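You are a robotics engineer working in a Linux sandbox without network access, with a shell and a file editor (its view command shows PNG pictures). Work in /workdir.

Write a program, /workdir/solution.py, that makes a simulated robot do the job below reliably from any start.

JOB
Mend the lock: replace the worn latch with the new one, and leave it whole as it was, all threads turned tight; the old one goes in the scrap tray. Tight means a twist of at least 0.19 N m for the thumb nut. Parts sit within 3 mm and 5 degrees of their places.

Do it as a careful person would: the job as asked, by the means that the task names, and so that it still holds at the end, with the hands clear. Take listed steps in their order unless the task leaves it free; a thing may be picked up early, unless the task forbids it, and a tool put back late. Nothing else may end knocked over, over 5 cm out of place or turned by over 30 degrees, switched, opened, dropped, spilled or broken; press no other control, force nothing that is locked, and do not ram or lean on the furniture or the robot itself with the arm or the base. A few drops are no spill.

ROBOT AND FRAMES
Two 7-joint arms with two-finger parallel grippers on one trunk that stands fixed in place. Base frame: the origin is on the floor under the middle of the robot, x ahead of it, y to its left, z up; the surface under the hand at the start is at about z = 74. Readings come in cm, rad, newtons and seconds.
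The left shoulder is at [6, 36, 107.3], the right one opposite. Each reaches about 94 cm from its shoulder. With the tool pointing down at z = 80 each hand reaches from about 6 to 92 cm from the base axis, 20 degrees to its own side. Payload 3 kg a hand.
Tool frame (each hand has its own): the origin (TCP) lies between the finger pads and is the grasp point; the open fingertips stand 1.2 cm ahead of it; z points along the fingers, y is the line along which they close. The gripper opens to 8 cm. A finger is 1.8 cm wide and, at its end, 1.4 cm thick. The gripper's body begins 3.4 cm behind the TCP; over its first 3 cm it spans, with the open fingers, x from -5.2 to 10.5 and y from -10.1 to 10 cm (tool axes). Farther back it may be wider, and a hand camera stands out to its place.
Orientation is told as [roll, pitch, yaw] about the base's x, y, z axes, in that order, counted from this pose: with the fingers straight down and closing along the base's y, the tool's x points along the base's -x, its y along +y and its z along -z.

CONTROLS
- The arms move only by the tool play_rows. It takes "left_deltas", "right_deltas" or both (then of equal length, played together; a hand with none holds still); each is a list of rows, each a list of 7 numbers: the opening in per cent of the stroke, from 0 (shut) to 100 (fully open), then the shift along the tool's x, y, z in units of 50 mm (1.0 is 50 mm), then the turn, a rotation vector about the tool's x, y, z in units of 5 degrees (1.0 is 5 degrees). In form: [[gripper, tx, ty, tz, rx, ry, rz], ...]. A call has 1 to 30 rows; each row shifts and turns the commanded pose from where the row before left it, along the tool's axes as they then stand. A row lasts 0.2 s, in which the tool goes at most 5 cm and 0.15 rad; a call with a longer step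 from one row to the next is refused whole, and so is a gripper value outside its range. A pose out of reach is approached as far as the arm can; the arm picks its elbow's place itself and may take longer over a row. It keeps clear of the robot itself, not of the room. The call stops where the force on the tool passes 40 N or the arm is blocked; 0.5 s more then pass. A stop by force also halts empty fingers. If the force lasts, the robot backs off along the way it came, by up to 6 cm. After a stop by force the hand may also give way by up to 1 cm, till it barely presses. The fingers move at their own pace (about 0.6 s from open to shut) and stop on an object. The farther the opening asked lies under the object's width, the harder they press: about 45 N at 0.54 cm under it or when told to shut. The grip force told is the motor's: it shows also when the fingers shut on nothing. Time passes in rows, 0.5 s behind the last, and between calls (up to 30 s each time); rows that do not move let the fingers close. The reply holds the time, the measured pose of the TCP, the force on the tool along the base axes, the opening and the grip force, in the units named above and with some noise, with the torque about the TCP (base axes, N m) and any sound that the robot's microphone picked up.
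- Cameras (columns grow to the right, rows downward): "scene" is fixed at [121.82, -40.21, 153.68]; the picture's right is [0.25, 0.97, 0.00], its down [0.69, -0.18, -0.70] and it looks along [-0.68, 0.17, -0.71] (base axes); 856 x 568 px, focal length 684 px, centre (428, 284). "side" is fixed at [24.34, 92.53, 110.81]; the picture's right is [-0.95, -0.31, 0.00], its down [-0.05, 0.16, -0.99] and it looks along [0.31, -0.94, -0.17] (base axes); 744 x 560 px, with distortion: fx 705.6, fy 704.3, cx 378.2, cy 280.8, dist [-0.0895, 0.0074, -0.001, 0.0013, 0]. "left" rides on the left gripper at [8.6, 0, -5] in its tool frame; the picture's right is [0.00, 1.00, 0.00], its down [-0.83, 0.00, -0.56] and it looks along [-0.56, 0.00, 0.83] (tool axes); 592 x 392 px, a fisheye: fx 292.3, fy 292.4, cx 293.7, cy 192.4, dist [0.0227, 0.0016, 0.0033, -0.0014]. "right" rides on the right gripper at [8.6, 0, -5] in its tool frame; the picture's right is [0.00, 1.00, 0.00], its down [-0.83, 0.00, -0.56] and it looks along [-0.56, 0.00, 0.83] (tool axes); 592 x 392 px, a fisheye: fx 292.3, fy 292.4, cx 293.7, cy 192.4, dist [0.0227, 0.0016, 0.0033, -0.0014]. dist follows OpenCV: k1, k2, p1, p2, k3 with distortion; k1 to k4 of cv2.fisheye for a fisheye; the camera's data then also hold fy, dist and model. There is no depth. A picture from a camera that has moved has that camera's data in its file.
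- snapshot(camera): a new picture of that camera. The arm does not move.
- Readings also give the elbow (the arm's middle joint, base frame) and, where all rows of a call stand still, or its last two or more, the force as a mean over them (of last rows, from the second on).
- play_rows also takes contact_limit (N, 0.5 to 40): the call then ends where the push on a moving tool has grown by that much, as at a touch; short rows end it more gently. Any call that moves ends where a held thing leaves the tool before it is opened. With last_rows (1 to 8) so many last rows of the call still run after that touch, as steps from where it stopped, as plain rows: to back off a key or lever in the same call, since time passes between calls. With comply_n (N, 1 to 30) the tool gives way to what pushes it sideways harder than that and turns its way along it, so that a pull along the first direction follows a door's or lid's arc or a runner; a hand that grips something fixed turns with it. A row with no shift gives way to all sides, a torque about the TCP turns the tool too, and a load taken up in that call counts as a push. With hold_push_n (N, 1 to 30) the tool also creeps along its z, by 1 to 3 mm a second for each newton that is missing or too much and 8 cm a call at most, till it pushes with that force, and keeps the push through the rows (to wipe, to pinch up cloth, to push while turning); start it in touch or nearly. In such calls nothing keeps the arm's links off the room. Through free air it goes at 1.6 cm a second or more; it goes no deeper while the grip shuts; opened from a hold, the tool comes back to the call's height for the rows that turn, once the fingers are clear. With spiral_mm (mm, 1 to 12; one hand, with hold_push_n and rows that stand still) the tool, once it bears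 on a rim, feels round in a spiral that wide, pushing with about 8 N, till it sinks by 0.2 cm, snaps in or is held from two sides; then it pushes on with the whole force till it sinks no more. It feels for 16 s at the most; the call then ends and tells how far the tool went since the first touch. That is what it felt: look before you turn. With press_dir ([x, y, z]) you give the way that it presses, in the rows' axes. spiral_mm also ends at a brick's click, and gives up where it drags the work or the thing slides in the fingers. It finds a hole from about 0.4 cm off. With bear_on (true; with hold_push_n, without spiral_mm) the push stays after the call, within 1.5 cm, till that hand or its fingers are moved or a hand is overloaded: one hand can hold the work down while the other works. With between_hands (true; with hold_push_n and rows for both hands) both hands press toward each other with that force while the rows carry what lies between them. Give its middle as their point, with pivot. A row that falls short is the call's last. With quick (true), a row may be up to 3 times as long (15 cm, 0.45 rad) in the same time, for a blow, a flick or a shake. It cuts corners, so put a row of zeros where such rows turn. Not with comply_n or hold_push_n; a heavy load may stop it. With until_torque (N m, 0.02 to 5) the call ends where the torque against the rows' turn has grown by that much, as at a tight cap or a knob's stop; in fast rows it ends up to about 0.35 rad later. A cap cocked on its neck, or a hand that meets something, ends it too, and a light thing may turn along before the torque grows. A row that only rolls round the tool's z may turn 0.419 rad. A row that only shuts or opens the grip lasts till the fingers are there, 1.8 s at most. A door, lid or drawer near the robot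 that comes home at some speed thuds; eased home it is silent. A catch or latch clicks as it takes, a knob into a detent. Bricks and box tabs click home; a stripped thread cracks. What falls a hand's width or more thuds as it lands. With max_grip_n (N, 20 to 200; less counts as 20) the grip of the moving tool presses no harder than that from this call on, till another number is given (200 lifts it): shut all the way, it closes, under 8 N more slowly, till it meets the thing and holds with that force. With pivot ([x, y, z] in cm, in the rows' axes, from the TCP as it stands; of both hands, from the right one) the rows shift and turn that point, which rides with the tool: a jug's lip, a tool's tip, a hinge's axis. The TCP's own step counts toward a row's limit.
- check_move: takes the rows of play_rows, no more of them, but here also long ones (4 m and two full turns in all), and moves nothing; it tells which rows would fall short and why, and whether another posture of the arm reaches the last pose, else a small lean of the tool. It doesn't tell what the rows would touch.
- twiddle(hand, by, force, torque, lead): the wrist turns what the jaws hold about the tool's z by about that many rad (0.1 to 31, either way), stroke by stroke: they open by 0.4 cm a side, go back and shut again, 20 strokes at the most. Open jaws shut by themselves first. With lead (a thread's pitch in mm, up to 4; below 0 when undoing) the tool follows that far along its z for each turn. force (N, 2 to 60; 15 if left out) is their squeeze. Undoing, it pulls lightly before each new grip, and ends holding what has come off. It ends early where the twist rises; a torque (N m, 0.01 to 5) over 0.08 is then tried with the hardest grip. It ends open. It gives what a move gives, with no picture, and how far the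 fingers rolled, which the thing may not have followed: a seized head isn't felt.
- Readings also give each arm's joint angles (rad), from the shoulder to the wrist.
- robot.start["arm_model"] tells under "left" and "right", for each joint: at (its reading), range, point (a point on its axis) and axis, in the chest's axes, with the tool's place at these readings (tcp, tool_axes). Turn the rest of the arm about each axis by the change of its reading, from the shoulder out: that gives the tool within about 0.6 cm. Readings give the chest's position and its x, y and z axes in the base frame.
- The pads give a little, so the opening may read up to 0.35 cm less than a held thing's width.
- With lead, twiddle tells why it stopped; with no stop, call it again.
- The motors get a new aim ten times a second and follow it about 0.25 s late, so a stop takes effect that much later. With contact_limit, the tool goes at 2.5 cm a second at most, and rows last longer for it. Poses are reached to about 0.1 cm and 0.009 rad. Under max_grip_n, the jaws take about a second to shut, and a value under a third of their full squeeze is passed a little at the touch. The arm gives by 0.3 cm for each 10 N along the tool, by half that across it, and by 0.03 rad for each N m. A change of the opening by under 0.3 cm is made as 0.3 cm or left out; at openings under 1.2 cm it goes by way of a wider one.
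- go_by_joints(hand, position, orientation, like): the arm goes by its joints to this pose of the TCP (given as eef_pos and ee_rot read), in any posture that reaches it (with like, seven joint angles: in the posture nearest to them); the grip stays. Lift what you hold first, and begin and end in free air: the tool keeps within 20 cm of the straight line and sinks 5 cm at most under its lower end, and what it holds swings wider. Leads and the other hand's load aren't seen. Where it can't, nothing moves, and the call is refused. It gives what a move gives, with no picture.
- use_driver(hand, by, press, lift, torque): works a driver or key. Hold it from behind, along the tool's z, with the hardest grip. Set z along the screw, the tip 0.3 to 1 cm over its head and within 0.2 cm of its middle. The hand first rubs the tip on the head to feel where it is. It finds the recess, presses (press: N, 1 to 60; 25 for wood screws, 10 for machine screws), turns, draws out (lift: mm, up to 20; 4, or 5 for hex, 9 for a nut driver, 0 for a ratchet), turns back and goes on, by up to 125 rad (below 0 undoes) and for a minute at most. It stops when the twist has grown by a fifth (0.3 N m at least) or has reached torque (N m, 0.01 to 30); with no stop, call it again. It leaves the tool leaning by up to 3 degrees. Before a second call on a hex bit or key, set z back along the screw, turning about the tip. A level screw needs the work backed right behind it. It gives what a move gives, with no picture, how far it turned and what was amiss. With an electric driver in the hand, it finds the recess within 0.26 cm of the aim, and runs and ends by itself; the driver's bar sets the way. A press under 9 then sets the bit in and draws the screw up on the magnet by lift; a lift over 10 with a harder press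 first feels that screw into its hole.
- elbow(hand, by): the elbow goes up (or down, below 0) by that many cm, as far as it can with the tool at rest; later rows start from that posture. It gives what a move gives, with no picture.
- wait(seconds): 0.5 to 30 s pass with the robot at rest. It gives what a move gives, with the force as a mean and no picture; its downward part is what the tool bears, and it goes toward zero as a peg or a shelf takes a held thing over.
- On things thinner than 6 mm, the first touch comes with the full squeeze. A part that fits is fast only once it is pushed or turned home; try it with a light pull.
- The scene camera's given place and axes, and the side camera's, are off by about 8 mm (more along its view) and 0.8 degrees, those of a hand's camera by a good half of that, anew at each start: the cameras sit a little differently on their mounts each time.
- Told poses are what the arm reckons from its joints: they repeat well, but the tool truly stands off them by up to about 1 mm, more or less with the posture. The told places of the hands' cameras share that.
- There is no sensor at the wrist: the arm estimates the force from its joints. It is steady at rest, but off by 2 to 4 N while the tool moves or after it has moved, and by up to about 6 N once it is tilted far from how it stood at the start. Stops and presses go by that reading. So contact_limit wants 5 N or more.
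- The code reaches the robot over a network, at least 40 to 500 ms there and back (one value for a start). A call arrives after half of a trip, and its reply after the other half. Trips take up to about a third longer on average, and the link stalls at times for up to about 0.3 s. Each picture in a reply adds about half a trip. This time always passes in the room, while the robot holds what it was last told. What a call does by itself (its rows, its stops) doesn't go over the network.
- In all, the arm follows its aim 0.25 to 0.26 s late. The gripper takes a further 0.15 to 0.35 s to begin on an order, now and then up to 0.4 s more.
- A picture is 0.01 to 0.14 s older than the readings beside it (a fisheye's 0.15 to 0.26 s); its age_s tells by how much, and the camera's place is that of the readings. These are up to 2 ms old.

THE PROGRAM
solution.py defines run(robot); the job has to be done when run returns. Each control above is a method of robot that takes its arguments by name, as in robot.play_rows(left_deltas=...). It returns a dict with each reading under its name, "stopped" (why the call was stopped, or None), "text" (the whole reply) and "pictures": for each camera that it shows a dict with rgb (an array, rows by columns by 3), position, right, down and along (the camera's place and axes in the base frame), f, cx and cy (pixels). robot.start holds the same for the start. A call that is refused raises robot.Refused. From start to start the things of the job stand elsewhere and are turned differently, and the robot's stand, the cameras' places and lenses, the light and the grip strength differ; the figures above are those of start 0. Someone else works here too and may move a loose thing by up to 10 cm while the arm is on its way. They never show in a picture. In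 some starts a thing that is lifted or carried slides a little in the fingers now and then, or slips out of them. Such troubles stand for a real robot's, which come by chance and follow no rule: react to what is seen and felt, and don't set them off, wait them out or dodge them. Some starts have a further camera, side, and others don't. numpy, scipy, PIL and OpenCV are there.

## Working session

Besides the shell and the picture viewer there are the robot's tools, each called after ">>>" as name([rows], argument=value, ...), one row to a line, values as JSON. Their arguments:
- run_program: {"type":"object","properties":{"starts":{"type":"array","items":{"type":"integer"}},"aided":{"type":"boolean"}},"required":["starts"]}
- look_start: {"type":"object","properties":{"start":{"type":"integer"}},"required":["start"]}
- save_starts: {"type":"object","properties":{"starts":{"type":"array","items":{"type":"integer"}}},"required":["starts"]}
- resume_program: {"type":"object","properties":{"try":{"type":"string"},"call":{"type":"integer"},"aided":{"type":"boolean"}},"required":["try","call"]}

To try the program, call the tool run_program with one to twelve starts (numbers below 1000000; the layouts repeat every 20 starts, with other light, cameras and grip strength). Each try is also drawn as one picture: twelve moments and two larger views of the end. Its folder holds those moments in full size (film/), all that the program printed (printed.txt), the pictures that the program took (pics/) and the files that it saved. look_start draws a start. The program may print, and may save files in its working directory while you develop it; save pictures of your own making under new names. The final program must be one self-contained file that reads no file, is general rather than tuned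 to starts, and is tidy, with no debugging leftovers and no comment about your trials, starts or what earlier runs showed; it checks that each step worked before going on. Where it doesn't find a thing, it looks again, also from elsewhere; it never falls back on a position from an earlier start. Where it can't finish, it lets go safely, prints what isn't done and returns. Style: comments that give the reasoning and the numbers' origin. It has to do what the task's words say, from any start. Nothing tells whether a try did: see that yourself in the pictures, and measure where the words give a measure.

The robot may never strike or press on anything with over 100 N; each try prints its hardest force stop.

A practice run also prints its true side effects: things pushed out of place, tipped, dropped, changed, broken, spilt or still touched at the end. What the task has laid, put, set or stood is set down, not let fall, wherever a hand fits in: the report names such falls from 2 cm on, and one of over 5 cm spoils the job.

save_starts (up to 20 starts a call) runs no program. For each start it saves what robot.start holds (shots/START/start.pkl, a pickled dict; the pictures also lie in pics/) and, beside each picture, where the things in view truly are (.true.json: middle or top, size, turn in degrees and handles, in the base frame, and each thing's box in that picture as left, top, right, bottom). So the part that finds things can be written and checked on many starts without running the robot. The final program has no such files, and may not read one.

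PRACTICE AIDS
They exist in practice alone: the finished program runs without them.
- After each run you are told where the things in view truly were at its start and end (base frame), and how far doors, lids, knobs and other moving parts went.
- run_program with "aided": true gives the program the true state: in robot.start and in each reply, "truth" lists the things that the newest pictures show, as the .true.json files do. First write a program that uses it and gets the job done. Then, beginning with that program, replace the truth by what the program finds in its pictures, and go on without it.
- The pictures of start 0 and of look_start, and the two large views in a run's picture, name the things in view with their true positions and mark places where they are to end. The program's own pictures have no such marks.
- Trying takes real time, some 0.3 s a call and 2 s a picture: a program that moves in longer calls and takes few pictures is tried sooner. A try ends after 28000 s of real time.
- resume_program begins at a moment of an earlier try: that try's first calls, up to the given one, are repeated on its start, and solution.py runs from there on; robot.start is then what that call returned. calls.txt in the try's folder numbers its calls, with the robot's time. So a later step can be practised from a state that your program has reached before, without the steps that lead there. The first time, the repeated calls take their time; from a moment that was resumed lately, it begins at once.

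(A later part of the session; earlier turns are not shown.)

```bash
cd /workdir && cat src/p5_handling.py
```

```text
# ---------------------------------------------------------------------------
# Finding, taking, carrying and setting down
# ---------------------------------------------------------------------------

CLASH = 8   # what a collision costs in a plan; a joint near its limit costs 1


def cheapest(options, most):
    """The first of some options, each a tuple that begins with its cost."""
    return sorted(options, key=lambda option: option[0])[:most]


class Worker:
    """Both hands at the bench. One is out over the table at a time; the other is parked."""

    def __init__(self, robot):
        latest = dict(robot.start)
        self.right, self.left = (Hand(robot, side, latest) for side in ("right", "left"))
        self.hand = self.right
        self.bench = Bench()
        self.failed_grasps, self.drags = [], []

    # -- getting about --

    def load(self):
        """Points of the working hand and of what it holds, in the tool's frame."""
        hand, thing = self.hand, self.hand.holds
        if thing is None:
            return np.vstack([BODY, fingers(hand.opening)])
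        skin = np.vstack([thing.shape.corners, thing.shape.samples[::3, :3]])
        return np.vstack([BODY, fingers(hand.width), put(thing.grip, skin)])

    def route(self, target):
        """Poses to the target that stay low but clear everything by 1.8 cm, since a load may
        slide down by over 1 cm. Past something tall, the route stays high or bends back
        toward the robot, though no nearer than x = 32, to spare the trunk."""
        hand, points = self.hand, self.load()
        relief = self.bench.relief(hand.holds)
        ends = (hand.pose, target)
        top = max(T[2, 3] for T in ends)
        detours = [(0, []), (2, [raised(T, top - T[2, 3]) for T in ends])]
        detours += [(back / 2, [screw(-np.clip(T[0, 3] - 32, 0, back)) @ T for T in ends]) for back in (6, 12, 20)]
        routes = []
        for price, detour in detours:
            stops = [hand.pose, *detour, target]
            path = [hand.pose] + [hand.within_reach(T) for a, b in zip(stops, stops[1:])
                                  for T in hand.path(a, b, 2.9)[1:]]
            # Rising two rows early and sinking two late makes up for the corners that the arm cuts.
            lifts = maximum_filter1d([max(0, relief.depth(put(T, points), 2.2) + 1.8) for T in path], 5)
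            path = [raised(T, lift) for T, lift in zip(path, lifts)]
            intrusions = [self.bench.intrusion(put(T, points)) for T in path]
            routes.append((10 * max(intrusions) + sum(intrusions) + price, path))
        return [*cheapest(routes, 1)[0][1], target]

    def travel(self, target):
        self.hand.move(*self.route(target), step=3.5)

    def look_from(self, target):
        """Goes there and takes a picture; what is held is measured anew, since it may slide."""
        view = self.hand.look(*self.route(target), step=3.5)
        if self.hand.holds:
            self.measure_grip(view)
        return view

    def vantage(self, target):
        """The nearest pose to the target that is within reach and clear of tall things."""
        shifted = [self.hand.within_reach(screw(-back) @ target, 2) for back in range(12)]
        return min(shifted, key=lambda T: self.bench.intrusion(put(T, self.load())))

    def look_at(self, point, height, wrist=0):
        """A picture with the point in its clear part, between the top rim and the fingers."""
        above = self.hand.at_wrist(np.add(point, (0, 0, height)), wrist)
        return self.look_from(self.vantage(above @ screw(max(0, 0.5 * height - 5))))

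    def use(self, hand):
        if hand is not self.hand:
            self.travel(self.hand.parking)
            self.hand = hand
        if not hand.camera.calibrated:
            self.calibrate()

    # -- finding --

    def note_place(self, thing, views):
        thing.pose = next((T for merit, T in self.bench.search(thing, views) if merit > 0.2), None)

    def survey(self):
        """Looks the bench over from high up with both hands, and finds the lock."""
        bench, views = self.bench, []
        for hand, other in ((self.left, self.right), (self.right, self.left)):
            other.move(other.parking)
            views += [hand.look(station) for station in hand.stations]
        for thing in (bench.lock, bench.tray, bench.rest, bench.new):
            self.note_place(thing, views)
        for y in (0, -40):
            if bench.lock.pose is None:
                views.append(self.right.look(tool_pose((50, y, 106), 0)))
                self.note_place(bench.lock, views[-1:])
        if bench.lock.pose is None:
            raise Stuck("the lock is nowhere to be seen")
        bench.chart(views)
        dbg_chart(bench)  #DBG
        self.use(self.right)

    def calibrate(self):
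        """The camera sits up to 5 mm and half a degree off its told place, too much for the
        fits of this job. Views of the lock from four sides give its pose and the mount."""
        hand, lock = self.hand, self.bench.lock
        over = lock.pose[:3, 3] + (0, 0, 15)
        views = [self.look_from(self.vantage(hand.at_wrist(over, angle) @ screw(y=aside)))
                 for angle, aside in ((1.5, 5), (0, -5), (-1.5, 5), (-3, -5))]
        views.append(self.look_at(lock.pose[:3, 3], 30))
        if hand is self.right:   # the first to see the lock from near, and to tell its two ends apart
            guess, spread = fit(views[-1:], lock.shape, lock.pose, ON_A_LEVEL, WIDE)[0], ON_A_LEVEL
            guesses = [guess, guess @ screw(rz=np.pi)]
        else:
            guesses, spread = [lock.pose], PINNED
        # The lock has many parallel edges, so the fit is begun from several mounts.
        camera, trials = hand.camera, []
        for guess, shift in itertools.product(guesses, [np.zeros(3), *0.5 * np.eye(3), *-0.5 * np.eye(3)]):
            camera.mount = NOMINAL_MOUNT @ screw(*shift)
            trials.append((*fit(views, lock.shape, guess, spread, (20, *WIDE), calibrate=True), camera.mount))
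        found, support, mount = max(trials, key=lambda trial: trial[1])
        dbg('calibrated', hand.side, dp(found), [round(float(t[1]), 2) for t in trials], dd(inv(NOMINAL_MOUNT) @ mount))  #DBG
        camera.calibrated = support > 0.7   # block and case alone give about 0.6
        camera.mount = mount if camera.calibrated else NOMINAL_MOUNT
        if not camera.calibrated:
            raise Trouble(f"the {hand.side} camera's pictures do not fit the lock")
        if hand is self.right:
            lock.pose = found

    def lock_in(self, view):
        """The lock's pose as this view has it, so that the view's own small errors cancel."""
        lock = self.bench.lock
        found, support = fit([view], lock.shape, lock.pose, PINNED, NEAR)
        dbg('   lock_in', dp(found), support)  #DBG
        return found if support > 0.5 else lock.pose

    def confirm(self, thing, guess):
        """Looks at a place from close by; a thing that is merely near it gets looks of its own."""
        for _ in range(3):
            centre = put(guess, thing.shape.centre)
            views = [self.look_at(centre, 11, wrist) for wrist in (0.6, -0.7)]
            guess = self.bench.examine(thing, views, guess)
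            if guess is None:
                return False
            if norm(put(guess, thing.shape.centre) - centre) < 3:
                thing.pose = guess
                return True
        return False

    def find(self, thing):
        """Looks where the thing last was, then round about from higher up, then everywhere."""
        def tracked_down(view, *area):
            return any(self.confirm(thing, T) for _, T in self.bench.search(thing, [view], *area)[:3])

        last = thing.pose
        if last is not None and self.confirm(thing, last):
            return
        for wrist in (0, -1.5) if last is not None else ():
            if tracked_down(self.look_at((*last[:2, 3], TABLE), 26, wrist), last[:2, 3], 25):
                return
        for hand in (self.right, self.left):
            self.use(hand)
            if any(tracked_down(self.look_from(station)) for station in hand.stations):
                return
        raise Trouble(f"the {thing.name} is nowhere to be seen")

    def measure_grip(self, view):
        """Checks how the held thing sits. The pads let it slide down and swing down about the
        tool's y. One picture tells that to about 3 mm, so a smaller change is not believed."""
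        thing, fits = self.hand.holds, []
        highest = put(view.tool @ thing.grip, thing.shape.centre)[2] + 0.4
        for turn, slide in itertools.product((0, 0.25, -0.25, 0.6, -0.6), (0, 0.5, 1, 1.5)):
            guess = view.tool @ screw(z=slide, ry=turn) @ thing.grip
            found, support = fit([view], thing.shape, guess, (0.15, 0.05, 0.3, 0.02, 0.1, 0.02), WIDE, view.tool)
            fits.append((found, support * (put(found, thing.shape.centre)[2] < highest)))
            if fits[0][1] > 0.75:
                break
        found, support = max(fits, key=lambda pair: pair[1])
        if support < fits[0][1] + 0.12:   # some far-off pose always fits about as well
            found, support = fits[0]
        shift, turn = gap(inv(thing.grip), inv(found) @ view.tool)
        dbg('   grip', thing.name, dp(found), 'change', dd(inv(view.tool) @ found @ inv(thing.grip)), 'support %.2f %.2f' % (fits[0][1], support), 'SLID' * bool(support > 0.55 and (shift > 0.35 or turn > 0.08)))  #DBG
        if support > 0.55 and (shift > 0.35 or turn > 0.08):
            thing.grip = inv(view.tool) @ found
        view.screens.append((thing.grip, [prism.grown(0.2) for prism in thing.shape.prisms]))

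    # -- choosing how --

    def failures(self, T):
        """How often a grasp at this pose has failed."""
        return sum(norm((T - failed)[:3, 3]) < 0.45 and abs(T[:3, 1] @ failed[:3, 1]) > 0.9
                   for failed in self.failed_grasps)

    def effort(self, hand, T, width, relief, lean=0):
        """What it costs to have the jaws round some width at a pose: strain, lean, too little
        room for the fingers or the body, having failed there before, and a change of hands."""
        tipped = hand.leaned(T, lean)
        strain = hand.strain(tipped)
        if np.isinf(strain):
            return strain
        tips, body = put(tipped, fingers(width + SNUG)), put(tipped, BODY)
        room = relief.clearance(tips)
        clash = (CLASH * (ramp(room, 0.2, -0.05) + ramp(relief.depth(body, 1), -0.1, 0.4) + self.failures(T) / 2)
                 + 0.5 * ramp(room, 1.5, 0.2) + 2 * max(0, relief.depth(tips, 0)) + 3 * self.bench.intrusion(body))
        return strain + 8 * gap(T, tipped)[1] + clash + 0.25 * (hand is self.left)

    def plan(self, thing, goals, hands, grasps, lean):
        """The best hand and grasp for the way to one of the goals. Where reach, room or the
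        wrist's range forbid that, also a pose on the table from which it can be done."""
        relief, start = self.bench.relief(thing), thing.squared

        def choices(hand, grasps, lean=0):
            """The grasps that come from above, each priced by its rank and the lean that it needs."""
            grasps = [grasp for grasp in grasps if (start @ grasp)[2, 2] < -0.7]
            leaning = [inv(start) @ hand.leaned(start @ grasp, lean) for grasp in grasps]
            return [(0.6 * rank / len(grasps) + 8 * gap(grasp, grasps[rank])[1], hand, grasp)
                    for rank, grasp in enumerate(leaning)]

        def via(options, poses, most, lean=0):
            """The options that come cheapest when the thing has to be at one of the poses, too."""
            return cheapest([(cost + min(self.effort(hand, T @ grasp, thing.girth(grasp), relief, lean)
                                         for T in poses), hand, grasp) for cost, hand, grasp in options], most)

        ways = [(*option, None) for hand in hands
                for option in via(via(choices(hand, grasps), [start], 12), goals, 1, lean)]
        if not ways:
            raise Trouble(f"the {thing.name} lies so that no grasp fits")
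        handling = 2.5   # the price of setting down and taking up once more
        if cheapest(ways, 1)[0][0] > handling:
            beginnings = [option for hand in (self.right, self.left)
                          for option in via(choices(hand, thing.grasps, FAR_LEAN), [start], 6)]
            endings = [option for hand in hands for option in via(choices(hand, grasps), goals, 4, lean)]
            for rank, place in enumerate(self.bench.free_places(thing, (start + goals[0])[:3, 3] / 2)):
                for yaw in np.arange(8) * np.pi / 4:
                    stop = screw(*place, TABLE, rz=yaw) @ thing.stance
                    cost, hand, grasp = via(beginnings, [stop], 1)[0]
                    cost += handling + 0.03 * rank + via(endings, [stop], 1)[0][0]
                    ways.append((cost, hand, grasp, stop))
        cost, hand, grasp, stop = cheapest(ways, 1)[0]
        dbg('plan', thing.name, dp(thing.pose), 'cost', cost, hand.side, dd(grasp @ pose(axes=DOWN)), 'stop', dp(stop))  #DBG
        if np.isinf(cost):
            raise Trouble(f"the {thing.name} is out of reach")
        return hand, grasp, stop

    def best_goal(self, goals, lean):
        """The goal to which the hand brings what it holds most easily."""
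        hand, thing = self.hand, self.hand.holds
        relief = self.bench.relief(thing)
        return min(goals, key=lambda goal: self.effort(hand, goal @ inv(thing.grip), hand.width, relief, lean))

    # -- taking and leaving --

    def pick(self, thing, grasp):
        """Takes a thing after a last look from above the grasp, and lifts it by 3 cm."""
        hand, bench = self.hand, self.bench
        planned, girth = thing.squared @ grasp, thing.girth(grasp)

        def failure(reason):
            self.failed_grasps.append(planned)
            return Trouble(f"the {thing.name} {reason}")

        hand.jaws(STROKE)
        if not bench.recognise(thing, self.look_from(raised(planned, 7))):
            raise failure("is no longer where it was")
        target = thing.squared @ grasp
        if bench.relief(thing).clearance(put(target, fingers(girth + ROOMY))) > 0.5:
            hand.jaws(girth + ROOMY)
        else:   # the fingers keep to the gap that the plan found for them
            target = target @ screw(x=(inv(target) @ planned)[0, 3])
            hand.jaws(girth + SNUG)
        hand.settle(backed(target, 2.5))
        short = hand.feel(target)
        if short < 0.6:   # 3 mm of the pads are still beside a stem
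            hand.settle(target if short < 0.2 else backed(hand.pose, 0.1))
            hand.jaws(0)
        # A stem that is caught on its corners is 5 mm wider, and held all the same.
        if short >= 0.6 or not -0.45 < hand.width - girth < 0.6:
            raise failure("gave the fingers no hold")
        # The jaws have drawn it to their middle.
        thing.grip = inv(hand.pose) @ thing.squared
        thing.grip = screw(y=-put(thing.grip, grasp[:3, 3])[1]) @ thing.grip
        hand.holds = thing
        if not hand.lift(3):
            self.release()
            raise failure("catches on something")
        self.failed_grasps.clear()

    def is_hemmed_in(self, thing, grasp):
        """Whether even this, the best grasp, has no room for the hand or has failed twice. The
        map of tall things is 1.5 cm too wide, and a leaflet leans back by as much again."""
        T = thing.squared @ grasp
        return (self.bench.relief(thing).clearance(put(T, fingers(thing.girth(grasp) + SNUG))) < -0.1
                or self.bench.intrusion(put(T, BODY)) > 3 or self.failures(T) >= 2)

    def drag(self, thing, grasp):
        """Slides a thing 4 cm to where the grasp has more room, with the shut fingertips pressed
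        on its top. A way that has been tried counts less, since the thing may be wedged."""
        hand, relief = self.hand, self.bench.relief(thing)
        skin = put(thing.pose, thing.shape.samples[:, :3])
        top = max((put(thing.pose, solid.corners) for solid in thing.solids), key=lambda part: part[:, 2].max())
        tcp = (*top.mean(0)[:2], top[:, 2].max() + FINGERTIP)
        start = min((hand.leaned(tool_pose(tcp, yaw), FAR_LEAN) for yaw in np.arange(16) * np.pi / 8),
                    key=lambda T: self.effort(hand, T, 0, relief))

        def cost(way):
            blocked = sum(ramp(relief.clearance(skin + k * way), 1, -0.2) for k in (1, 2, 3, 4))
            tried = sum(way @ earlier > 0.6 for earlier in self.drags)
            return (CLASH * (blocked / 2 + tried) + self.effort(hand, pose(4 * way) @ start, 0, relief)
                    + self.effort(hand, pose(4 * way) @ thing.squared @ grasp, thing.girth(grasp), relief, FAR_LEAN))

        way = min(np.c_[oval((0, 0), 1, corners=16), np.zeros(16)], key=cost)
        self.drags.append(way)
        dbg('drag', thing.name, way, cost(way), dp(start))  #DBG
        self.travel(raised(start, 3))
        hand.jaws(0)
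        hand.feel(raised(start, -1.5))
        hand.play(hand.rows_through([pose(4 * way) @ hand.pose], 0.3), hold_push_n=8, contact_limit=20)
        hand.move(raised(hand.pose, 4), step=1)
        hand.jaws(STROKE)

    def fetch(self, thing, goals, hands, grasps, lean=0):
        """Gets the thing into a hand that can bring it to one of the goals."""
        for round_ in range(4):
            hand, grasp, stop = self.plan(thing, goals, hands, grasps, lean)
            self.use(hand)
            if round_ == 0 and self.is_hemmed_in(thing, grasp):
                self.drag(thing, grasp)
            else:
                self.pick(thing, grasp)
                if stop is None:
                    return
                self.set_down([stop])
            self.find(thing)
        raise Trouble(f"the {thing.name} could not be turned the right way")

    def release(self):
        hand, thing = self.hand, self.hand.holds
        thing.pose, hand.holds = hand.pose @ thing.grip, None
        hand.jaws(hand.width + SNUG)
        hand.move(raised(hand.pose, 4), step=0.6)
        hand.jaws(STROKE)

    def set_down(self, goals, lean=0, on=None):
        """Sets the held thing down at one of the goals: poses on the table, or in the frame
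        of the thing `on` which it is to lie. A look first shows that the place is as it was."""
        hand, bench, thing = self.hand, self.bench, self.hand.holds
        frame = screw() if on is None else on.pose
        goal = self.best_goal([frame @ goal for goal in goals], lean)
        view = self.look_from(raised(hand.leaned(goal @ inv(thing.grip), lean), 2.5 if on is None else 4.5))
        if on is None and not bench.is_clear(view, thing, goal):
            raise Trouble(f"the place for the {thing.name} is taken")
        if on is not None:
            if not (bench.recognise(on, view) or self.confirm(on, on.pose)):
                raise Trouble(f"the {on.name} is no longer where it was")
            goal = self.best_goal([on.pose @ goal for goal in goals], lean)
        target = hand.leaned(goal @ inv(thing.grip), lean)
        target = raised(target, thing.shape.underside(goal) - put(target, self.load())[:, 2].min())
        if on is not None:
            self.travel(raised(target, 4.5))
        hand.move(raised(target, 2.5 if on is None else 4), step=1.5)
        # A load that has slid down unseen touches early; a rim in the way does so sooner still.
        if hand.feel(raised(target, -0.8)) > 0.8 + 1.7:
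            raise Trouble(f"the {thing.name} met something on its way down")
        self.release()

    def lay_aside(self):
        """Lays the held thing on a free bit of table near by: flat if the tool can lean
        that far, and otherwise as it hangs."""
        hand, thing = self.hand, self.hand.holds
        thing.pose = hand.pose @ thing.grip
        places = self.bench.free_places(thing, thing.pose[:3, 3], 8)
        goals = [screw(*place, TABLE, rz=heading(thing.pose) + turn) @ thing.stance
                 for place in places for turn in (0, 1, -1, 2, -2)]
        goals += [thing.shape.resting(hand.at_wrist((*place, 0), 0) @ thing.grip, TABLE) for place in places]
        self.set_down(goals)

    def let_go(self):
        """Ends a failed attempt with the working hand empty and clear of everything."""
        hand = self.hand
        for _ in range(4):
            try:
                if hand.holds is None:
                    hand.jaws(min(hand.width + SNUG, STROKE))
                hand.move(hand.within_reach(raised(hand.pose, max(0, TABLE + 9 - hand.pose[2, 3]))), step=0.6)
                hand.raise_elbow()
                if hand.holds:
                    self.lay_aside()
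                return hand.jaws(STROKE)
            except Trouble as trouble:
                print(f"Trouble: {trouble}.")
                dbg('TROUBLE in let_go', trouble)  #DBG
        # No chosen place would do: it is lowered onto whatever lies under it.
        if hand.holds:
            hand.feel(raised(hand.pose, TABLE - hand.pose[2, 3]))
            self.release()
```

```bash
cd /workdir && cat src/p6_job.py src/dbg.py
```

```text
# ---------------------------------------------------------------------------
# The job
# ---------------------------------------------------------------------------

TURN = 2 * np.pi
THREAD_TURNS = 6.0   # from tight to free
TIGHT = 0.36         # N m: the 0.19 asked, 0.1 for the wrist's own friction, and a margin


# How far the tool can be tipped about its y over the table before its body or camera touch.
LEANS = (0, 0.77, -0.42)


def places_in_tray(latch):
    """Poses for a latch at which it and the fingers on it keep 5 mm from the tray's walls."""
    points = np.vstack([latch.shape.corners, put(latch.grasps[0], fingers(1 + SNUG))])
    places = [screw(x, y, TRAY_FLOOR, rz=yaw + flip) for x, y, yaw, flip in itertools.product(
        (0, 0.7, -0.7), (0, 0.9, -0.9), (0, 0.25, -0.25, 0.5, -0.5), (0, np.pi))]
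    return [T @ latch.stance for T in places if (abs(put(T, points)[:, :2]) + 0.5 < TRAY_INSIDE).all()]


class Job(Worker):
    """Each step makes one attempt, and is true once its result has been seen or felt."""

    def locate(self, thing):
        """Finds a thing for the right hand, which does the fine work."""
        self.use(self.right)
        self.find(thing)
        self.use(self.right)

    def work_in(self, target, within):
        """Lowers a part into a close fit; tells whether it gets within that height of the target.
        The arm's scatter of 1 mm is about the fits' play, so a part that lands on an edge
        is stirred under a light, growing push until it is held from the side."""
        hand = self.hand
        for radius in (0.15, 0.3, None):
            height = hand.feel(raised(target, -0.4)) - 0.4
            dbg('   work in', height, (hand.pose[:2, 3] - target[:2, 3]))  #DBG
            if height < within or radius is None:
                return height < within
            ring = oval((0, 0), radius, corners=10)
            hand.play(hand.rows_through([screw(x, y, -0.15 - 0.02 * k) @ hand.pose for k, (x, y) in enumerate(ring)],
                                        0.12), contact_limit=14)
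            target = pose((*hand.pose[:2, 3], target[2, 3]), target[:3, :3])

    # -- thumb nuts --

    def nut_seat(self, lock_pose, k):
        return lock_pose @ screw(*STUDS[k], COVER_TOP)

    def height_on_stud(self, k):
        """How far over the cover the nut was seen on its stud, or None if it is elsewhere."""
        on_seat = inv(self.nut_seat(self.bench.lock.pose, k)) @ self.bench.nuts[k].pose
        if tilt(on_seat) < 0.25 and norm(on_seat[:2, 3]) < 0.4 and on_seat[2, 3] < 0.95:
            return np.clip(on_seat[2, 3], 0, PITCH * THREAD_TURNS)
        return None

    def stand_up(self, nut):
        """Brings a stray nut to the table, and as near to upright as the tool's lean allows.
        That is 68 degrees, from where it falls into its next stance: so one that lies on
        its head takes two rounds, by way of its side."""
        relief = self.bench.relief(nut)
        axis, rim = nut.pose[:3, 2], put(nut.pose, (0, 0, NUT_RIM))
        yaws = np.arctan2(axis[1], axis[0]) + np.arange(0, TURN, np.pi / 6 if abs(axis[2]) > 0.97 else np.pi)
        places = self.bench.free_places(nut, rim, 40)
        height = 1.75   # of the TCP, for the corners of leaning fingers to clear the ground

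        def options(hand, upright_poses):
            return [(self.effort(hand, T @ screw(ry=lean), NUT_WIDTH, relief) + 0.2 * abs(lean), T @ screw(ry=lean))
                    for T in upright_poses for lean in LEANS]

        ways = []
        for hand in (self.right, self.left):
            starts = options(hand, [tool_pose((*rim[:2], NUT.underside(nut.pose) + height), yaw) for yaw in yaws])
            ends = options(hand, [hand.at_wrist((*place, TABLE + height), wrist)
                                  for place in places for wrist in (0, 0.7, -0.7)])
            ways += [(a + b + 1.5 * tilt(end @ inv(start) @ nut.pose), hand, start, end)
                     for a, start in starts for b, end in ends]
        cost, hand, start, end = cheapest(ways, 1)[0]
        dbg('stand up', dp(nut.pose), cost, dp(end @ inv(start) @ nut.pose), attitude(start), attitude(end))  #DBG
        if np.isinf(cost):
            raise Trouble("the thumb nut is out of reach")
        self.use(hand)
        goal = NUT.resting(end @ inv(start) @ nut.pose, TABLE)
        self.pick(nut, inv(nut.pose) @ start)
        self.set_down([goal])

    def wrist_room(self, seat):
        """The wrist's angles between which the hand can turn over a stud and hit nothing."""
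        centre = seat[:3, 3] + (0, 0, GRASP_HEIGHT)
        ends = []
        for limit in (WRIST[0] + 0.25, WRIST[1] - 0.15):
            angles = np.linspace(0.5 * np.sign(limit), limit, 20)
            clear = [self.bench.intrusion(put(self.hand.at_wrist(centre, angle), BODY)) == 0 for angle in angles]
            ends.append(angles[max(0, np.cumprod(clear).sum() - 1)])
        return ends

    def roll(self, angle, position, per_row=0.4, **options):
        """Rolls the tool about its own axis while the TCP goes to the position."""
        hand = self.hand
        return hand.play(hand.rows_rolling(angle, per_row, put(inv(hand.pose), position)), **options)

    def comes_off(self):
        """A pull of 2 mm: a nut on its thread holds the hand back, with about 7 N."""
        hand = self.hand
        before = hand.pose[2, 3]
        hand.play([hand.row((0, 0, -0.2)), hand.row(), hand.row()])
        rise = hand.pose[2, 3] - before
        hand.play([hand.row((0, 0, 0.2))])
        return rise > 0.13

    def grip_nut(self, seat, height, angle):
        """Opens, rolls the wrist to the angle, and grips the nut that stands at the height."""
        hand = self.hand
        target = hand.at_wrist(seat[:3, 3] + (0, 0, GRASP_HEIGHT + height), angle)
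        hand.jaws(NUT_WIDTH + 1.1)
        if abs(angle - hand.wrist(hand.pose)) > 0.05:
            self.roll(angle - hand.wrist(hand.pose), target[:3, 3])
        hand.settle(target)
        hand.jaws(0)
        if abs(hand.width - NUT_WIDTH) > 0.25:
            raise Trouble("the fingers did not close on the thumb nut")

    def reach_for_nut(self, k, angle):
        """Lowers the open fingers round the nut on its stud; gives the nut's seat."""
        hand = self.hand
        over = hand.at_wrist(self.bench.nuts[k].pose[:3, 3] + (0, 0, GRASP_HEIGHT), angle)
        seat = self.nut_seat(self.lock_in(self.look_from(raised(over, 7))), k)
        over[:2, 3] = seat[:2, 3]
        hand.jaws(NUT_WIDTH + ROOMY)
        hand.settle(raised(over, 2.5))
        if hand.feel(over) > 0.25:
            raise Trouble("the fingers met something over the thumb nut")
        return seat

    def unscrew(self, k, height):
        hand, nut = self.hand, self.bench.nuts[k]
        low, high = self.wrist_room(nut.pose)
        seat = self.reach_for_nut(k, high)
        lead = PITCH * (high - low) / TURN
        for rise in np.arange(height, 2 * THREAD_TURNS * PITCH, lead):
            self.grip_nut(seat, min(rise, THREAD_TURNS * PITCH), high)
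            # 1 mm more than the lead keeps a light pull on, so that a free nut stays off the thread.
            self.roll(low - high, hand.pose[:3, 3] + (0, 0, lead + 0.1))
            if self.comes_off():
                nut.grip, hand.holds = inv(NUT_GRASPS[0]), nut
                if hand.lift(1.5):
                    return
                hand.holds = None
        raise Trouble("the thumb nut does not come off")

    def take_nut_off(self, k):
        nut = self.bench.nuts[k]
        self.locate(nut)
        if nut.lies_flat(0):
            return True
        height = self.height_on_stud(k)
        if height is None:
            return self.stand_up(nut)
        self.unscrew(k, height)
        self.bench.lock.shape = CLOSED_LOCK
        # Between the lock and the robot it is out of the way of the other parts.
        places = self.bench.free_places(nut, self.hand.pose[:3, 3] - (10, 0, 0), 4)
        self.set_down([self.hand.at_wrist((*place, TABLE + GRASP_HEIGHT), 0) @ nut.grip for place in places])

    def start_nut(self, k):
        """Takes the nut, sets it on its stud and turns it until the thread holds; gives the
        nut's seat and how far it was turned."""
        bench, hand, nut = self.bench, self.right, self.bench.nuts[k]
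        seat = self.nut_seat(bench.lock.pose, k)
        low, high = self.wrist_room(seat)
        upright = hand.at_wrist(seat[:3, 3] + (0, 0, GRASP_HEIGHT), low)
        self.fetch(nut, [upright @ inv(grasp) for grasp in nut.grasps], [hand], nut.grasps)
        for _ in range(3):
            seat = self.nut_seat(self.lock_in(self.look_from(raised(upright, 3))), k)
            if tilt(upright @ nut.grip) > 0.1:
                raise Trouble("the thumb nut sits askew in the fingers")
            target = screw(*(seat[:3, 3] - (upright @ nut.grip)[:3, 3])) @ upright
            hand.settle(raised(target, 1.5))
            # The stud's tip is 1.2 cm over the cover, the start of its thread 0.6.
            if self.work_in(target, 0.95):
                self.roll(high - low, hand.pose[:3, 3] - (0, 0, 0.1 + PITCH * (high - low) / TURN))
                if not self.comes_off():
                    nut.pose, hand.holds = seat, None
                    return seat, high - low
            hand.lift(1.5)
        raise Trouble("the thumb nut does not take the thread")

    def tighten(self, seat, turned):
        """Turns the nut home, slowly toward the end, since a stop takes a quarter second. The
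        torque reading is noisy, so tight is when three fresh grips in a row are stopped."""
        hand = self.hand
        low, high = self.wrist_room(seat)
        stops = 0
        while stops < 3 and turned < (THREAD_TURNS + 3) * TURN:
            left = max(0, THREAD_TURNS * TURN - turned)
            if left > 2 and not stops:
                start, angle, per_row = low, min(high - low, left - 1), 0.4
            else:
                start, angle, per_row = -0.5, 1.0, 0.04
            self.grip_nut(seat, PITCH * left / TURN, start)
            end = hand.pose[:3, 3] - (0, 0, PITCH * angle / TURN)
            stops = stops + 1 if self.roll(angle, end, per_row, until_torque=TIGHT) else 0
            turned += hand.wrist(hand.pose) - start
            dbg('tighten', turned / TURN, hand.wrist(hand.pose) - start, stops)  #DBG
        hand.jaws(NUT_WIDTH + ROOMY)
        hand.move(raised(hand.pose, 3), step=1.5)
        return stops == 3

    def nut_height(self, seat):
        """How far a nut stands over the cover, by a touch on its top beside the hole."""
        hand = self.hand
        target = hand.at_wrist(seat[:3, 3] + (0, 0, NUT_HEIGHT + FINGERTIP), 0)
        self.travel(raised(target, 1.5))
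        hand.jaws(1.3)
        height = hand.feel(raised(target, -0.5)) - 0.5
        hand.move(raised(target, 2))
        hand.jaws(STROKE)
        dbg('nut height', height)  #DBG
        return height

    def screw_nut_on(self, k):
        nut = self.bench.nuts[k]
        self.locate(nut)
        height = self.height_on_stud(k)
        if height is not None:
            seat, turned = self.reach_for_nut(k, 0), (THREAD_TURNS - height / PITCH) * TURN
        elif nut.lies_flat(0) or nut.lies_flat(COVER_TOP):
            seat, turned = self.start_nut(k)
        else:
            return self.stand_up(nut)
        return self.tighten(seat, turned) and abs(self.nut_height(seat)) < 0.25

    # -- cover and latches --

    def lies_at(self, thing, place):
        """In its place in the lock, within two thirds of the 3 mm and 5 degrees that the job allows."""
        shift, turn = gap(thing.pose, self.bench.lock.pose @ place)
        return shift < 0.2 and turn < 0.06

    def take_cover_off(self):
        bench, cover = self.bench, self.bench.cover
        self.locate(cover)
        if cover.lies_flat(REST_TOP) or cover.lies_flat(0):
            bench.lock.shape = OPEN_LOCK
            return True
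        if bench.lock.shape is not OPEN_LOCK:   # later, a fallen cover may hide the rest
            self.locate(bench.rest)
        places = [screw(z=REST_TOP, rz=yaw) for yaw in (0, np.pi)]
        self.fetch(cover, [bench.rest.pose @ place for place in places], [self.right], cover.grasps)
        bench.lock.shape = OPEN_LOCK
        self.set_down(places, on=bench.rest)

    def scrap_worn_latch(self):
        bench, worn = self.bench, self.bench.worn
        self.find(bench.tray)
        self.find(worn)
        corners = put(inv(bench.tray.pose) @ worn.pose, worn.shape.corners)
        if (abs(corners) < (*np.add(TRAY_INSIDE, 0.3), TRAY_TOP)).all():
            return True
        places = places_in_tray(worn)
        goals = [bench.tray.pose @ place for place in places]
        self.fetch(worn, goals, [self.right, self.left], worn.grasps, FAR_LEAN)
        self.set_down(places, FAR_LEAN, bench.tray)

    def insert(self, place, clear):
        """Lowers the held thing to its place in the lock and lets go, from a height at which
        it is clear of all that it has to pass."""
        hand, thing = self.hand, self.hand.holds
        for _ in range(2):
            view = self.look_from(raised(self.bench.lock.pose @ place @ inv(thing.grip), clear + 1))
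            target = self.lock_in(view) @ place @ inv(thing.grip)
            if norm(attitude(target)[1]) > 0.2:
                raise Trouble(f"the {thing.name} sits askew in the fingers")
            hand.settle(raised(target, clear))
            if self.work_in(target, 0.3):
                return self.release()
            hand.lift(clear)
        raise Trouble(f"the {thing.name} does not go into its place")

    def plan_roll(self, latch, T):
        """Cost, hand and tool poses to give a latch at T a quarter turn toward its underside.
        Pushed from the side it would only slide, so one fingertip presses on its head, 5 mm
        from the front edge, and follows the arc about the bottom edge there."""
        middle, axis = put(T, (0, 2.8, 0.8)), put(screw(rz=heading(T)), (0, 1, 0))
        if np.cross(axis, (0, 0, 1)) @ T[:3, 2] > 0:
            axis = -axis
        forward = np.cross(axis, (0, 0, 1))
        head = put(T, latch.shape.prisms[0].corners)
        edge = np.array([*(middle + ((head - middle) @ forward).max() * forward)[:2], TABLE])
        touch = (*(edge - 0.5 * forward)[:2], head[:, 2].max())
        # It passes its balance by 47 degrees at the latest.
        arc = [put(about(edge, screw(0, 0, 0, *axis * angle)), touch) for angle in np.linspace(0, 1.0, 7)]
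        tcps = np.add([*arc, arc[-1] + 1.5 * forward], (0, 0, FINGERTIP) - STROKE / 2 * forward)
        paths = [[tool_pose(tcp, heading(T) + turn) for tcp in tcps] for turn in (np.pi / 2, -np.pi / 2)]
        relief = self.bench.relief(latch)
        # A fingertip that slips off drops by 1 cm, so it needs room down there, too.
        return cheapest([(max(self.effort(hand, raised(P, drop), STROKE, relief) for P in path for drop in (0, -1)),
                          hand, path) for hand in (self.right, self.left) for path in paths], 1)[0]

    def roll_over(self, latch):
        """Rolls a latch that lies on its side or back, which no regrasp could set right. One
        that is propped up, has no room or has twice stayed put is first carried into the open."""
        cost, hand, path = self.plan_roll(latch, latch.pose)
        dbg('roll over', dp(latch.pose), cost, hand.side, dp(path[0]))  #DBG
        # On the bare table, the thicker head gives it a slope of only 0.07.
        propped = latch.shape.underside(latch.pose) > TABLE + 0.25 or abs(latch.pose[2, 1]) > 0.15
        if propped or tilt(latch.pose) < 1.3 or cost > 5:
            places = [screw(*place, TABLE, rz=yaw) @ latch.stance for yaw in np.arange(4) * np.pi / 2
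                      for place in self.bench.free_places(latch, np.array([50, 0]), 8)]
            costs = [self.plan_roll(latch, place)[0] for place in places]
            places = [place for place, cost in zip(places, costs) if cost <= min(costs) + 1]
            self.fetch(latch, places, [self.right, self.left], latch.grasps)
            return self.set_down(places)
        self.use(hand)
        self.failed_grasps.append(path[0])   # counts only if the latch stays put
        self.travel(raised(path[0], 3))
        hand.settle(raised(path[0], 0.6))
        hand.feel(raised(path[0], -0.4))
        error = hand.pose[2, 3] - path[0][2, 3]
        hand.move(*(raised(T, error - 0.15) for T in path[1:]), step=0.4)   # 1.5 mm lower presses with 5 N
        hand.move(raised(hand.pose, 4))

    def fit_new_latch(self):
        bench, new = self.bench, self.bench.new
        self.locate(new)
        if self.lies_at(new, LATCH_SEAT):
            return True
        if tilt(new.pose) > 0.35:
            return self.roll_over(new)
        # With the camera toward the tail, the tail and its guides are in the picture.
        self.fetch(new, [bench.lock.pose @ LATCH_SEAT], [self.right], new.grasps[:1])
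        self.insert(LATCH_SEAT, 2.2)

    def put_cover_on(self):
        bench, cover, place = self.bench, self.bench.cover, screw(z=CASE_TOP)
        self.locate(cover)
        if self.lies_at(cover, place):
            bench.lock.shape = CLOSED_LOCK
            return True
        self.fetch(cover, [bench.lock.pose @ place], [self.right], cover.grasps)
        self.insert(place, 1.9)

    # -- the whole --

    def look_over(self):
        self.survey()
        bench, lock = self.bench, self.bench.lock.pose
        bench.cover.pose, bench.worn.pose = lock @ screw(z=CASE_TOP), lock @ LATCH_SEAT
        for k, nut in enumerate(bench.nuts):
            nut.pose = self.nut_seat(lock, k)
        return True

    def persist(self, step, *arguments):
        for _ in range(24):
            try:
                if step(*arguments):
                    return
            except Trouble as trouble:
                print(f"Trouble: {trouble}.")
                dbg('TROUBLE', trouble)  #DBG
                self.let_go()
        raise Stuck("too many attempts failed")

    def do(self):
        steps = [("find the lock", self.look_over),
                 ("take the first thumb nut off", self.take_nut_off, 0),
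                 ("take the second thumb nut off", self.take_nut_off, 1),
                 ("take the cover off", self.take_cover_off),
                 ("put the worn latch in the scrap tray", self.scrap_worn_latch),
                 ("fit the new latch", self.fit_new_latch),
                 ("put the cover on", self.put_cover_on),
                 ("screw the first thumb nut on", self.screw_nut_on, 0),
                 ("screw the second thumb nut on", self.screw_nut_on, 1)]
        try:
            while steps:
                dbg('STEP', steps[0][0])  #DBG
                self.persist(*steps[0][1:])
                steps.pop(0)
            print("The lock is mended.")
        except (Stuck, Trouble) as reason:
            print(f"Stopped: {reason}. Not done: {'; '.join(step[0] for step in steps)}.")
        try:
            self.travel(self.hand.parking)
        except Trouble as trouble:
            print(f"Trouble: {trouble}.")


def run(robot):
    Job(robot).do()
import pickle as _pk, time as _tm, traceback as _tb
_LOG=[];_LOOKS=[];_T={'t':0}
def dbg(*a):
    with open('log.txt','a') as f: f.write('%6.1f '%_T['t']+' '.join(str(np.round(x,3).tolist()) if isinstance(x,(np.ndarray,np.floating,float)) else str(x) for x in a)+'\n')
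def dp(T):
    if T is None: return 'None'
    tilt=np.degrees(np.arccos(np.clip(T[2,2],-1,1)));return '(%.2f %.2f %.2f y%.1f t%.1f)'%(*T[:3,3],np.degrees(np.arctan2(T[1,0],T[0,0])),tilt)
def dbg_play(h,rows,options):
    L=h.latest;_T['t']=L['time_s'];s=h.side;_T['n']=_T.get('n',0)+1
    snd=[l for l in L['text'].split('\n') if not l.startswith(('left','right','chest','time','stopped'))]
    dbg('  #%d'%_T['n'],s[0],len(rows),options or '',L[s+'_eef_pos'],L[s+'_ee_rot'],'F',L.get(s+'_force'),'tz',L[s+'_ft_torque'][2],'w',L[s+'_grip_width'],L[s+'_gripper_force'],'el',L[s+'_elbow'][2],'j',L[s+'_joint angles'][2],L[s+'_joint angles'][6],('STOP '+L['stopped'][:110]) if L['stopped'] else '',' '.join(snd)[:150])
def dbg_look(h,reply):
    _T['n']=_T.get('n',0)+1
    p=reply['pictures'][h.side];k=len(_LOOKS);_LOOKS.append(1)
    _pk.dump(dict(side=h.side,tool=h.pose,width=h.width,mount=h.camera.mount,table=h.camera.table_colour,truth=reply.get('truth'),pic={**p,'rgb':cv2.imencode('.png',p['rgb'])[1]}),open('look%03d.pk'%k,'wb'))
    dbg('  #%d'%_T['n'],'LOOK',k,*['%s%s y%s t%s'%(t['name'][:5],t['centre'],t['yaw']+90,t.get('tilt')) for t in reply.get('truth') or [] if 'centre' in t and 'yaw' in t and any(n in t['name'] for n in ('latch','nut','cover','tray'))])
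def dbg_chart(b):
    r=b.relief().vacant(.5);im=np.dstack([b.bare*120,~r*160,(b.tall>0)*255]).astype(np.uint8)
    cv2.imwrite('chart.png',cv2.resize(im[::-1,::-1],None,fx=2,fy=2,interpolation=cv2.INTER_NEAREST))
    dbg('chart',*[t.name+dp(t.pose) for t in b.things])
_run=run
def run(robot):
    try:_run(robot)
    except Exception:
        dbg(_tb.format_exc());print(_tb.format_exc()[-700:])
def dd(D): return '[%.2f %.2f %.2f | %.1f %.1f %.1f]'%(*D[:3,3],*np.degrees(Rotation.from_matrix(D[:3,:3]).as_rotvec()))
```

```bash
cd /workdir && cat off2.py t16.py sh.py lg.sh ed.py; ./lg.sh runs/032_start150 'STEP|expected|flat|searched|LOOK' 200 | sed -n '/fit the new/,$p' | head -70
```

```text
from off import *
import glob,re
for p in ('p3_hand','p4_bench','p5_handling','p6_job'): exec(open(f'/workdir/src/{p}.py').read())
exec(''.join(l for l in open('/workdir/src/dbg.py').read().split('def dbg_play')[0].splitlines(True)[4:]))
def dd(D): return '[%.2f %.2f %.2f | %.1f %.1f %.1f]'%(*D[:3,3],*np.degrees(Rotation.from_matrix(D[:3,:3]).as_rotvec()))
def dbg(*a): print('      ',*[np.round(x,2) if isinstance(x,(float,np.ndarray)) else x for x in a])
def tr(v,name): return [(t['centre'],t['yaw']+90,t.get('tilt')) for t in v.truth if name in t['name']]
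from off2 import *
B=Bench();B.lock.pose=screw(59,-11,74);B.cover.pose=screw(62,-35.5,75.15)
for pitches in ((0,.25,-.25),(0,.25,-.25,.65,-.65)):
  tum=[screw(rz=flip) @ screw(rx=pitch) @ screw(ry=roll * np.pi / 2) for flip in (0, np.pi) for pitch in pitches for roll in range(4)]
  NEW_LATCH.tumbles=[about(NEW_LATCH.centre,t) for t in tum]
  for ks,e in (((189,190),screw(53.67,-5.84,79.81)),((192,193),screw(56.5,-1,74))):
    t=time.time();T=B.examine(B.new,[look('runs/029_start124',k) for k in ks],e)
    print(pitches,ks,None if T is None else put(T,NEW_LATCH.centre),dp(T),round(time.time()-t,1))
from off import *
import glob
ims=[]
for a in sys.argv[2:]:
    d,ks=a.split(':');d=glob.glob('runs/'+d.replace('/','*_start'))[0]
    for k in ks.split(','): ims.append(shown(look(d,int(k)),d[5:]+' '+k))
sheet(ims,int(sys.argv[1]))
#!/bin/bash
# short view of a run's log: lg.sh runs/NNN_startS [pattern]
sed -n '/chart/,$p' $1/log.txt | grep -v '^ *[0-9.]*   #' | grep -v 'cand.*False' | grep -E "${2:-.}" | cut -c1-${3:-170}
g,v,h,b,w,j=['/workdir/src/'+n+'.py' for n in ('p1_geometry','p2_vision','p3_hand','p4_bench','p5_handling','p6_job')]
def sub(f,a,b):
    s=open(f).read();assert s.count(a)==1,(f,a,s.count(a));open(f,'w').write(s.replace(a,b))
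def between(f,a,z,new):
    s=open(f).read();assert s.count(a)==1,(f,a,s.count(a));i=s.index(a);k=s.index(z,i+1) if z else len(s);open(f,'w').write(s[:i]+new+s[k:])
 498.9 STEP fit the new latch
 515.6    expected new latch (52.12 22.64 74.04 y113.1 t0.6) 0.962
 515.6    flat (52.12 22.64 74.01 y113.2 t0.0) 0.962
 563.4    expected new latch (61.41 -2.92 76.21 y-0.5 t6.3) 0.686
 563.4    searched new latch (61.40 -2.93 76.25 y-0.5 t6.6) 0.695
 563.4    flat (61.30 -2.93 76.20 y0.6 t0.0) 0.589
 620.1    expected new latch (61.40 -2.91 76.27 y0.6 t6.3) 0.733
 620.1    searched new latch (61.39 -2.93 76.29 y-0.3 t6.3) 0.746
 620.1    flat (61.31 -2.93 76.21 y0.4 t0.0) 0.586
 664.3    expected new latch (61.41 -2.82 76.22 y0.1 t6.7) 0.752
 664.3    flat (61.28 -2.83 76.20 y0.9 t0.0) 0.586
 708.5    expected new latch (61.39 -2.88 76.24 y-0.6 t6.4) 0.749
 708.5    searched new latch (61.40 -2.88 76.24 y-0.5 t6.7) 0.768
 708.5    flat (61.29 -2.90 76.21 y-0.0 t0.0) 0.599
 760.4    expected new latch (61.38 -2.94 76.28 y0.6 t6.1) 0.74
 760.4    searched new latch (61.37 -2.94 76.30 y0.1 t6.3) 0.746
 760.4    flat (61.29 -2.95 76.21 y0.6 t0.0) 0.605
 810.5    expected new latch (61.38 -2.89 76.18 y0.6 t5.8) 0.686
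 810.5    searched new latch (61.38 -2.90 76.19 y0.7 t5.9) 0.695
 810.5    flat (61.26 -2.92 76.21 y0.7 t0.0) 0.589
 858.7    expected new latch (61.37 -2.91 76.25 y-0.4 t6.2) 0.724
 858.7    searched new latch (61.37 -2.91 76.26 y-0.4 t6.6) 0.743
 858.7    flat (61.28 -2.92 76.21 y0.3 t0.0) 0.576
 905.6    expected new latch (61.38 -2.85 76.30 y0.6 t6.0) 0.698
 905.6    searched new latch (61.37 -2.86 76.31 y0.6 t6.1) 0.708
 905.6    flat (61.28 -2.78 76.20 y0.7 t0.0) 0.573
 951.4    expected new latch (61.40 -2.88 76.27 y-0.1 t5.8) 0.743
 951.4    searched new latch (61.39 -2.87 76.29 y-0.3 t5.8) 0.771
 951.4    flat (61.29 -2.86 76.21 y0.4 t0.0) 0.634
 996.5    expected new latch (61.40 -2.86 76.26 y0.1 t6.5) 0.711
 996.5    searched new latch (61.40 -2.86 76.26 y0.1 t6.8) 0.727
 996.5    flat (61.29 -2.87 76.20 y1.1 t0.0) 0.608
1043.7    expected new latch (61.40 -2.92 76.26 y0.5 t6.4) 0.73
1043.7    searched new latch (61.39 -2.92 76.29 y0.6 t6.6) 0.743
1043.7    flat (61.30 -2.92 76.21 y0.6 t0.0) 0.596
1086.7    expected new latch (61.39 -2.80 76.25 y-0.2 t6.8) 0.727
1086.7    searched new latch (61.40 -2.80 76.28 y0.4 t8.2) 0.775
1086.7    flat (61.21 -2.78 76.21 y0.5 t0.0) 0.583
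1130.7    expected new latch (61.42 -2.73 76.24 y0.2 t6.2) 0.733
1130.7    searched new latch (61.41 -2.75 76.26 y-0.2 t6.2) 0.746
1130.7    flat (61.31 -2.73 76.21 y0.5 t0.0) 0.624
1179.8    expected new latch (61.31 -2.89 76.26 y0.0 t5.9) 0.733
1179.8    searched new latch (61.30 -2.90 76.30 y-0.3 t6.1) 0.746
1179.8    flat (61.21 -2.90 76.20 y0.2 t0.0) 0.599
1228.7    expected new latch (61.41 -2.90 76.25 y0.4 t6.1) 0.724
1228.7    searched new latch (61.40 -2.91 76.27 y0.3 t6.2) 0.73
1228.7    flat (61.31 -2.91 76.21 y0.5 t0.0) 0.605
1286.0    expected new latch (61.41 -2.90 76.21 y-0.2 t5.3) 0.727
1286.0    searched new latch (61.42 -2.90 76.21 y-0.2 t5.6) 0.733
1286.0    flat (61.31 -2.90 76.21 y0.4 t0.0) 0.627
1336.3    expected new latch (61.38 -2.93 76.19 y-0.5 t5.6) 0.689
1336.3    searched new latch (61.40 -2.94 76.24 y0.2 t8.1) 0.695
1336.3    flat (61.28 -2.96 76.21 y0.4 t0.0) 0.541
1381.0    expected new latch (61.39 -2.86 76.26 y0.7 t6.3) 0.711
1381.0    searched new latch (61.40 -2.87 76.26 y0.7 t6.5) 0.717
1381.0    flat (61.29 -2.87 76.21 y0.7 t0.0) 0.589
1430.8    expected new latch (61.40 -2.89 76.22 y0.7 t6.4) 0.711
1430.8    searched new latch (61.40 -2.89 76.22 y0.8 t6.3) 0.714
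1430.8    flat (61.29 -2.90 76.20 y0.7 t0.0) 0.567
1478.4    expected new latch (61.37 -2.91 76.25 y-0.3 t6.4) 0.724
1478.4    searched new latch (61.38 -2.91 76.29 y-0.1 t7.4) 0.759
1478.4    flat (61.27 -2.89 76.20 y0.6 t0.0) 0.624
1521.9    expected new latch (61.35 -2.88 76.28 y0.5 t5.8) 0.727
1521.9    searched new latch (61.34 -2.88 76.29 y0.6 t5.9) 0.743
1521.9    flat (61.25 -2.81 76.20 y0.5 t0.0) 0.592
1566.1    expected new latch (61.38 -2.81 76.25 y0.4 t6.6) 0.733
1566.1    searched new latch (61.37 -2.81 76.27 y0.3 t7.0) 0.737
1566.1    flat (61.26 -2.79 76.20 y0.8 t0.0) 0.631
1611.7    expected new latch (61.40 -2.81 76.24 y-0.2 t6.3) 0.708
1611.7    searched new latch (61.41 -2.80 76.23 y0.1 t6.6) 0.721
```

```bash
cd /workdir && cat off.py; grep -n LOOK runs/032_start150/log.txt | awk '$1 ~ /:/ {print}' | sed -n '/ 5[3-6][0-9]\./p' | cut -c1-260; grep -h -A2 'STEP put the cover' runs/0[23]*/log.txt | head -0; for d in runs/02[4-9]* runs/03*; do [ -f $d/log.txt ] && awk -v d=$d '/STEP fit the new/{f=1} /STEP put the cover/{if(f)print d, e, "|", fl; f=0} f&&/expected new/{e=$0} f&&/ flat /{fl=$0}' $d/log.txt; done | awk '{print $1, $10,$11,$12, "|", $(NF-2),$(NF-1),$NF}' | column -c 200
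```

```text
import pickle,time,sys
exec(open('/workdir/src/p1_geometry.py').read()+open('/workdir/src/p2_vision.py').read())
np.set_printoptions(precision=3,suppress=True,linewidth=200)
def load(f,cam):
    d=pickle.load(open(f,'rb'));side=list(d['pictures'])[0];st=d['state']
    v=View(cam,d['pictures'][side],pose(st[side+'_eef_pos'],Rotation.from_euler('xyz',st[side+'_ee_rot']).as_matrix()@DOWN),st[side+'_grip_width']);v.truth=d.get('truth');return v
def xyy(T): return np.r_[T[:3,3],np.degrees(np.arctan2(T[1,0],T[0,0]))].round(2)
def drawn(sc=1.,crop=None):
    views,matches,Ts,ok,_=fit.last;k=0;out=[]
    for v,m,T in zip(views,matches,Ts):
        im=cv2.resize((np.sqrt(v.picture['rgb'][:,:,::-1]/255)*255).astype(np.uint8),None,fx=sc,fy=sc,interpolation=cv2.INTER_CUBIC)
        uv=v.project(put(T,m[0]))
        for q in uv:
            cv2.circle(im,tuple((((q+.5)*sc-.5)*16).astype(int).tolist()),14,(0,255,0) if ok[k] else (0,0,255),-1,cv2.LINE_AA,4);k+=1
        if crop:im=cv2.getRectSubPix(im,crop,tuple((uv.mean(0)*sc).tolist()))
        out.append(im)
    return out
def sheet(ims,cols,out='v/a.png'):
    ims=list(ims)
    while len(ims)%cols:ims.append(ims[0]*0)
    cv2.imwrite(out,np.vstack([np.hstack(ims[i:i+cols]) for i in range(0,len(ims),cols)]))
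def look(d,k):
    D=pickle.load(open(f'{d}/look{k:03d}.pk','rb'));cam=Camera();cam.mount=D['mount'];cam.table_colour=D['table']
    v=View(cam,{**D['pic'],'rgb':cv2.imdecode(D['pic']['rgb'],1)},D['tool'],D['width']);v.truth=D['truth'];return v
def shown(v,t=''):
    im=(np.sqrt(v.picture['rgb'][:,:,::-1]/255)*255).astype(np.uint8).copy();cv2.putText(im,str(t),(5,20),0,.6,(0,255,0),2);return im
def classes(v):
    c=v.colours;return np.uint8(np.dstack([c['table']*.4+c['pale'],c['yellow']+c['pale'],c['yellow']+c['red']+c['pale']]).clip(0,1)*255)
345: 539.8   #296 LOOK 47 new l[61.1, -2.8, 80.3] y0.0 t0 lock [61.9, -30.5, 76.2] y0.0 t0 thumb[44.0, 2.0, 74.9] y-22.0 t0 thumb[44.1, -16.0, 74.9] y-30.0 t0 worn [73.2, 19.3, 75.2] y-51.0 t0 scrap[72.7, 19.4, 75.5] y-23.0 t0 cover[62.0, -30.5, 74.6] y0.0 t0
360: 559.8   #307 LOOK 48 new l[61.2, -2.9, 77.0] y0.0 t0 lock [61.9, -30.5, 76.2] y0.0 t0 thumb[44.0, 2.0, 74.9] y-22.0 t0 thumb[44.1, -16.0, 74.9] y-30.0 t0 worn [73.2, 19.3, 75.2] y-51.0 t0 scrap[72.7, 19.4, 75.5] y-23.0 t0 cover[62.0, -30.5, 74.6] y0.0 t0
362: 563.4   #309 LOOK 49 new l[61.2, -2.9, 77.0] y0.0 t0 lock [61.9, -30.5, 76.2] y0.0 t0 thumb[44.0, 2.0, 74.9] y-22.0 t0 thumb[44.1, -16.0, 74.9] y-30.0 t0 worn [73.2, 19.3, 75.2] y-51.0 t0 scrap[72.7, 19.4, 75.5] y-23.0 t0 cover[62.0, -30.5, 74.6] y0.0 t0bash: column: command not found
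```

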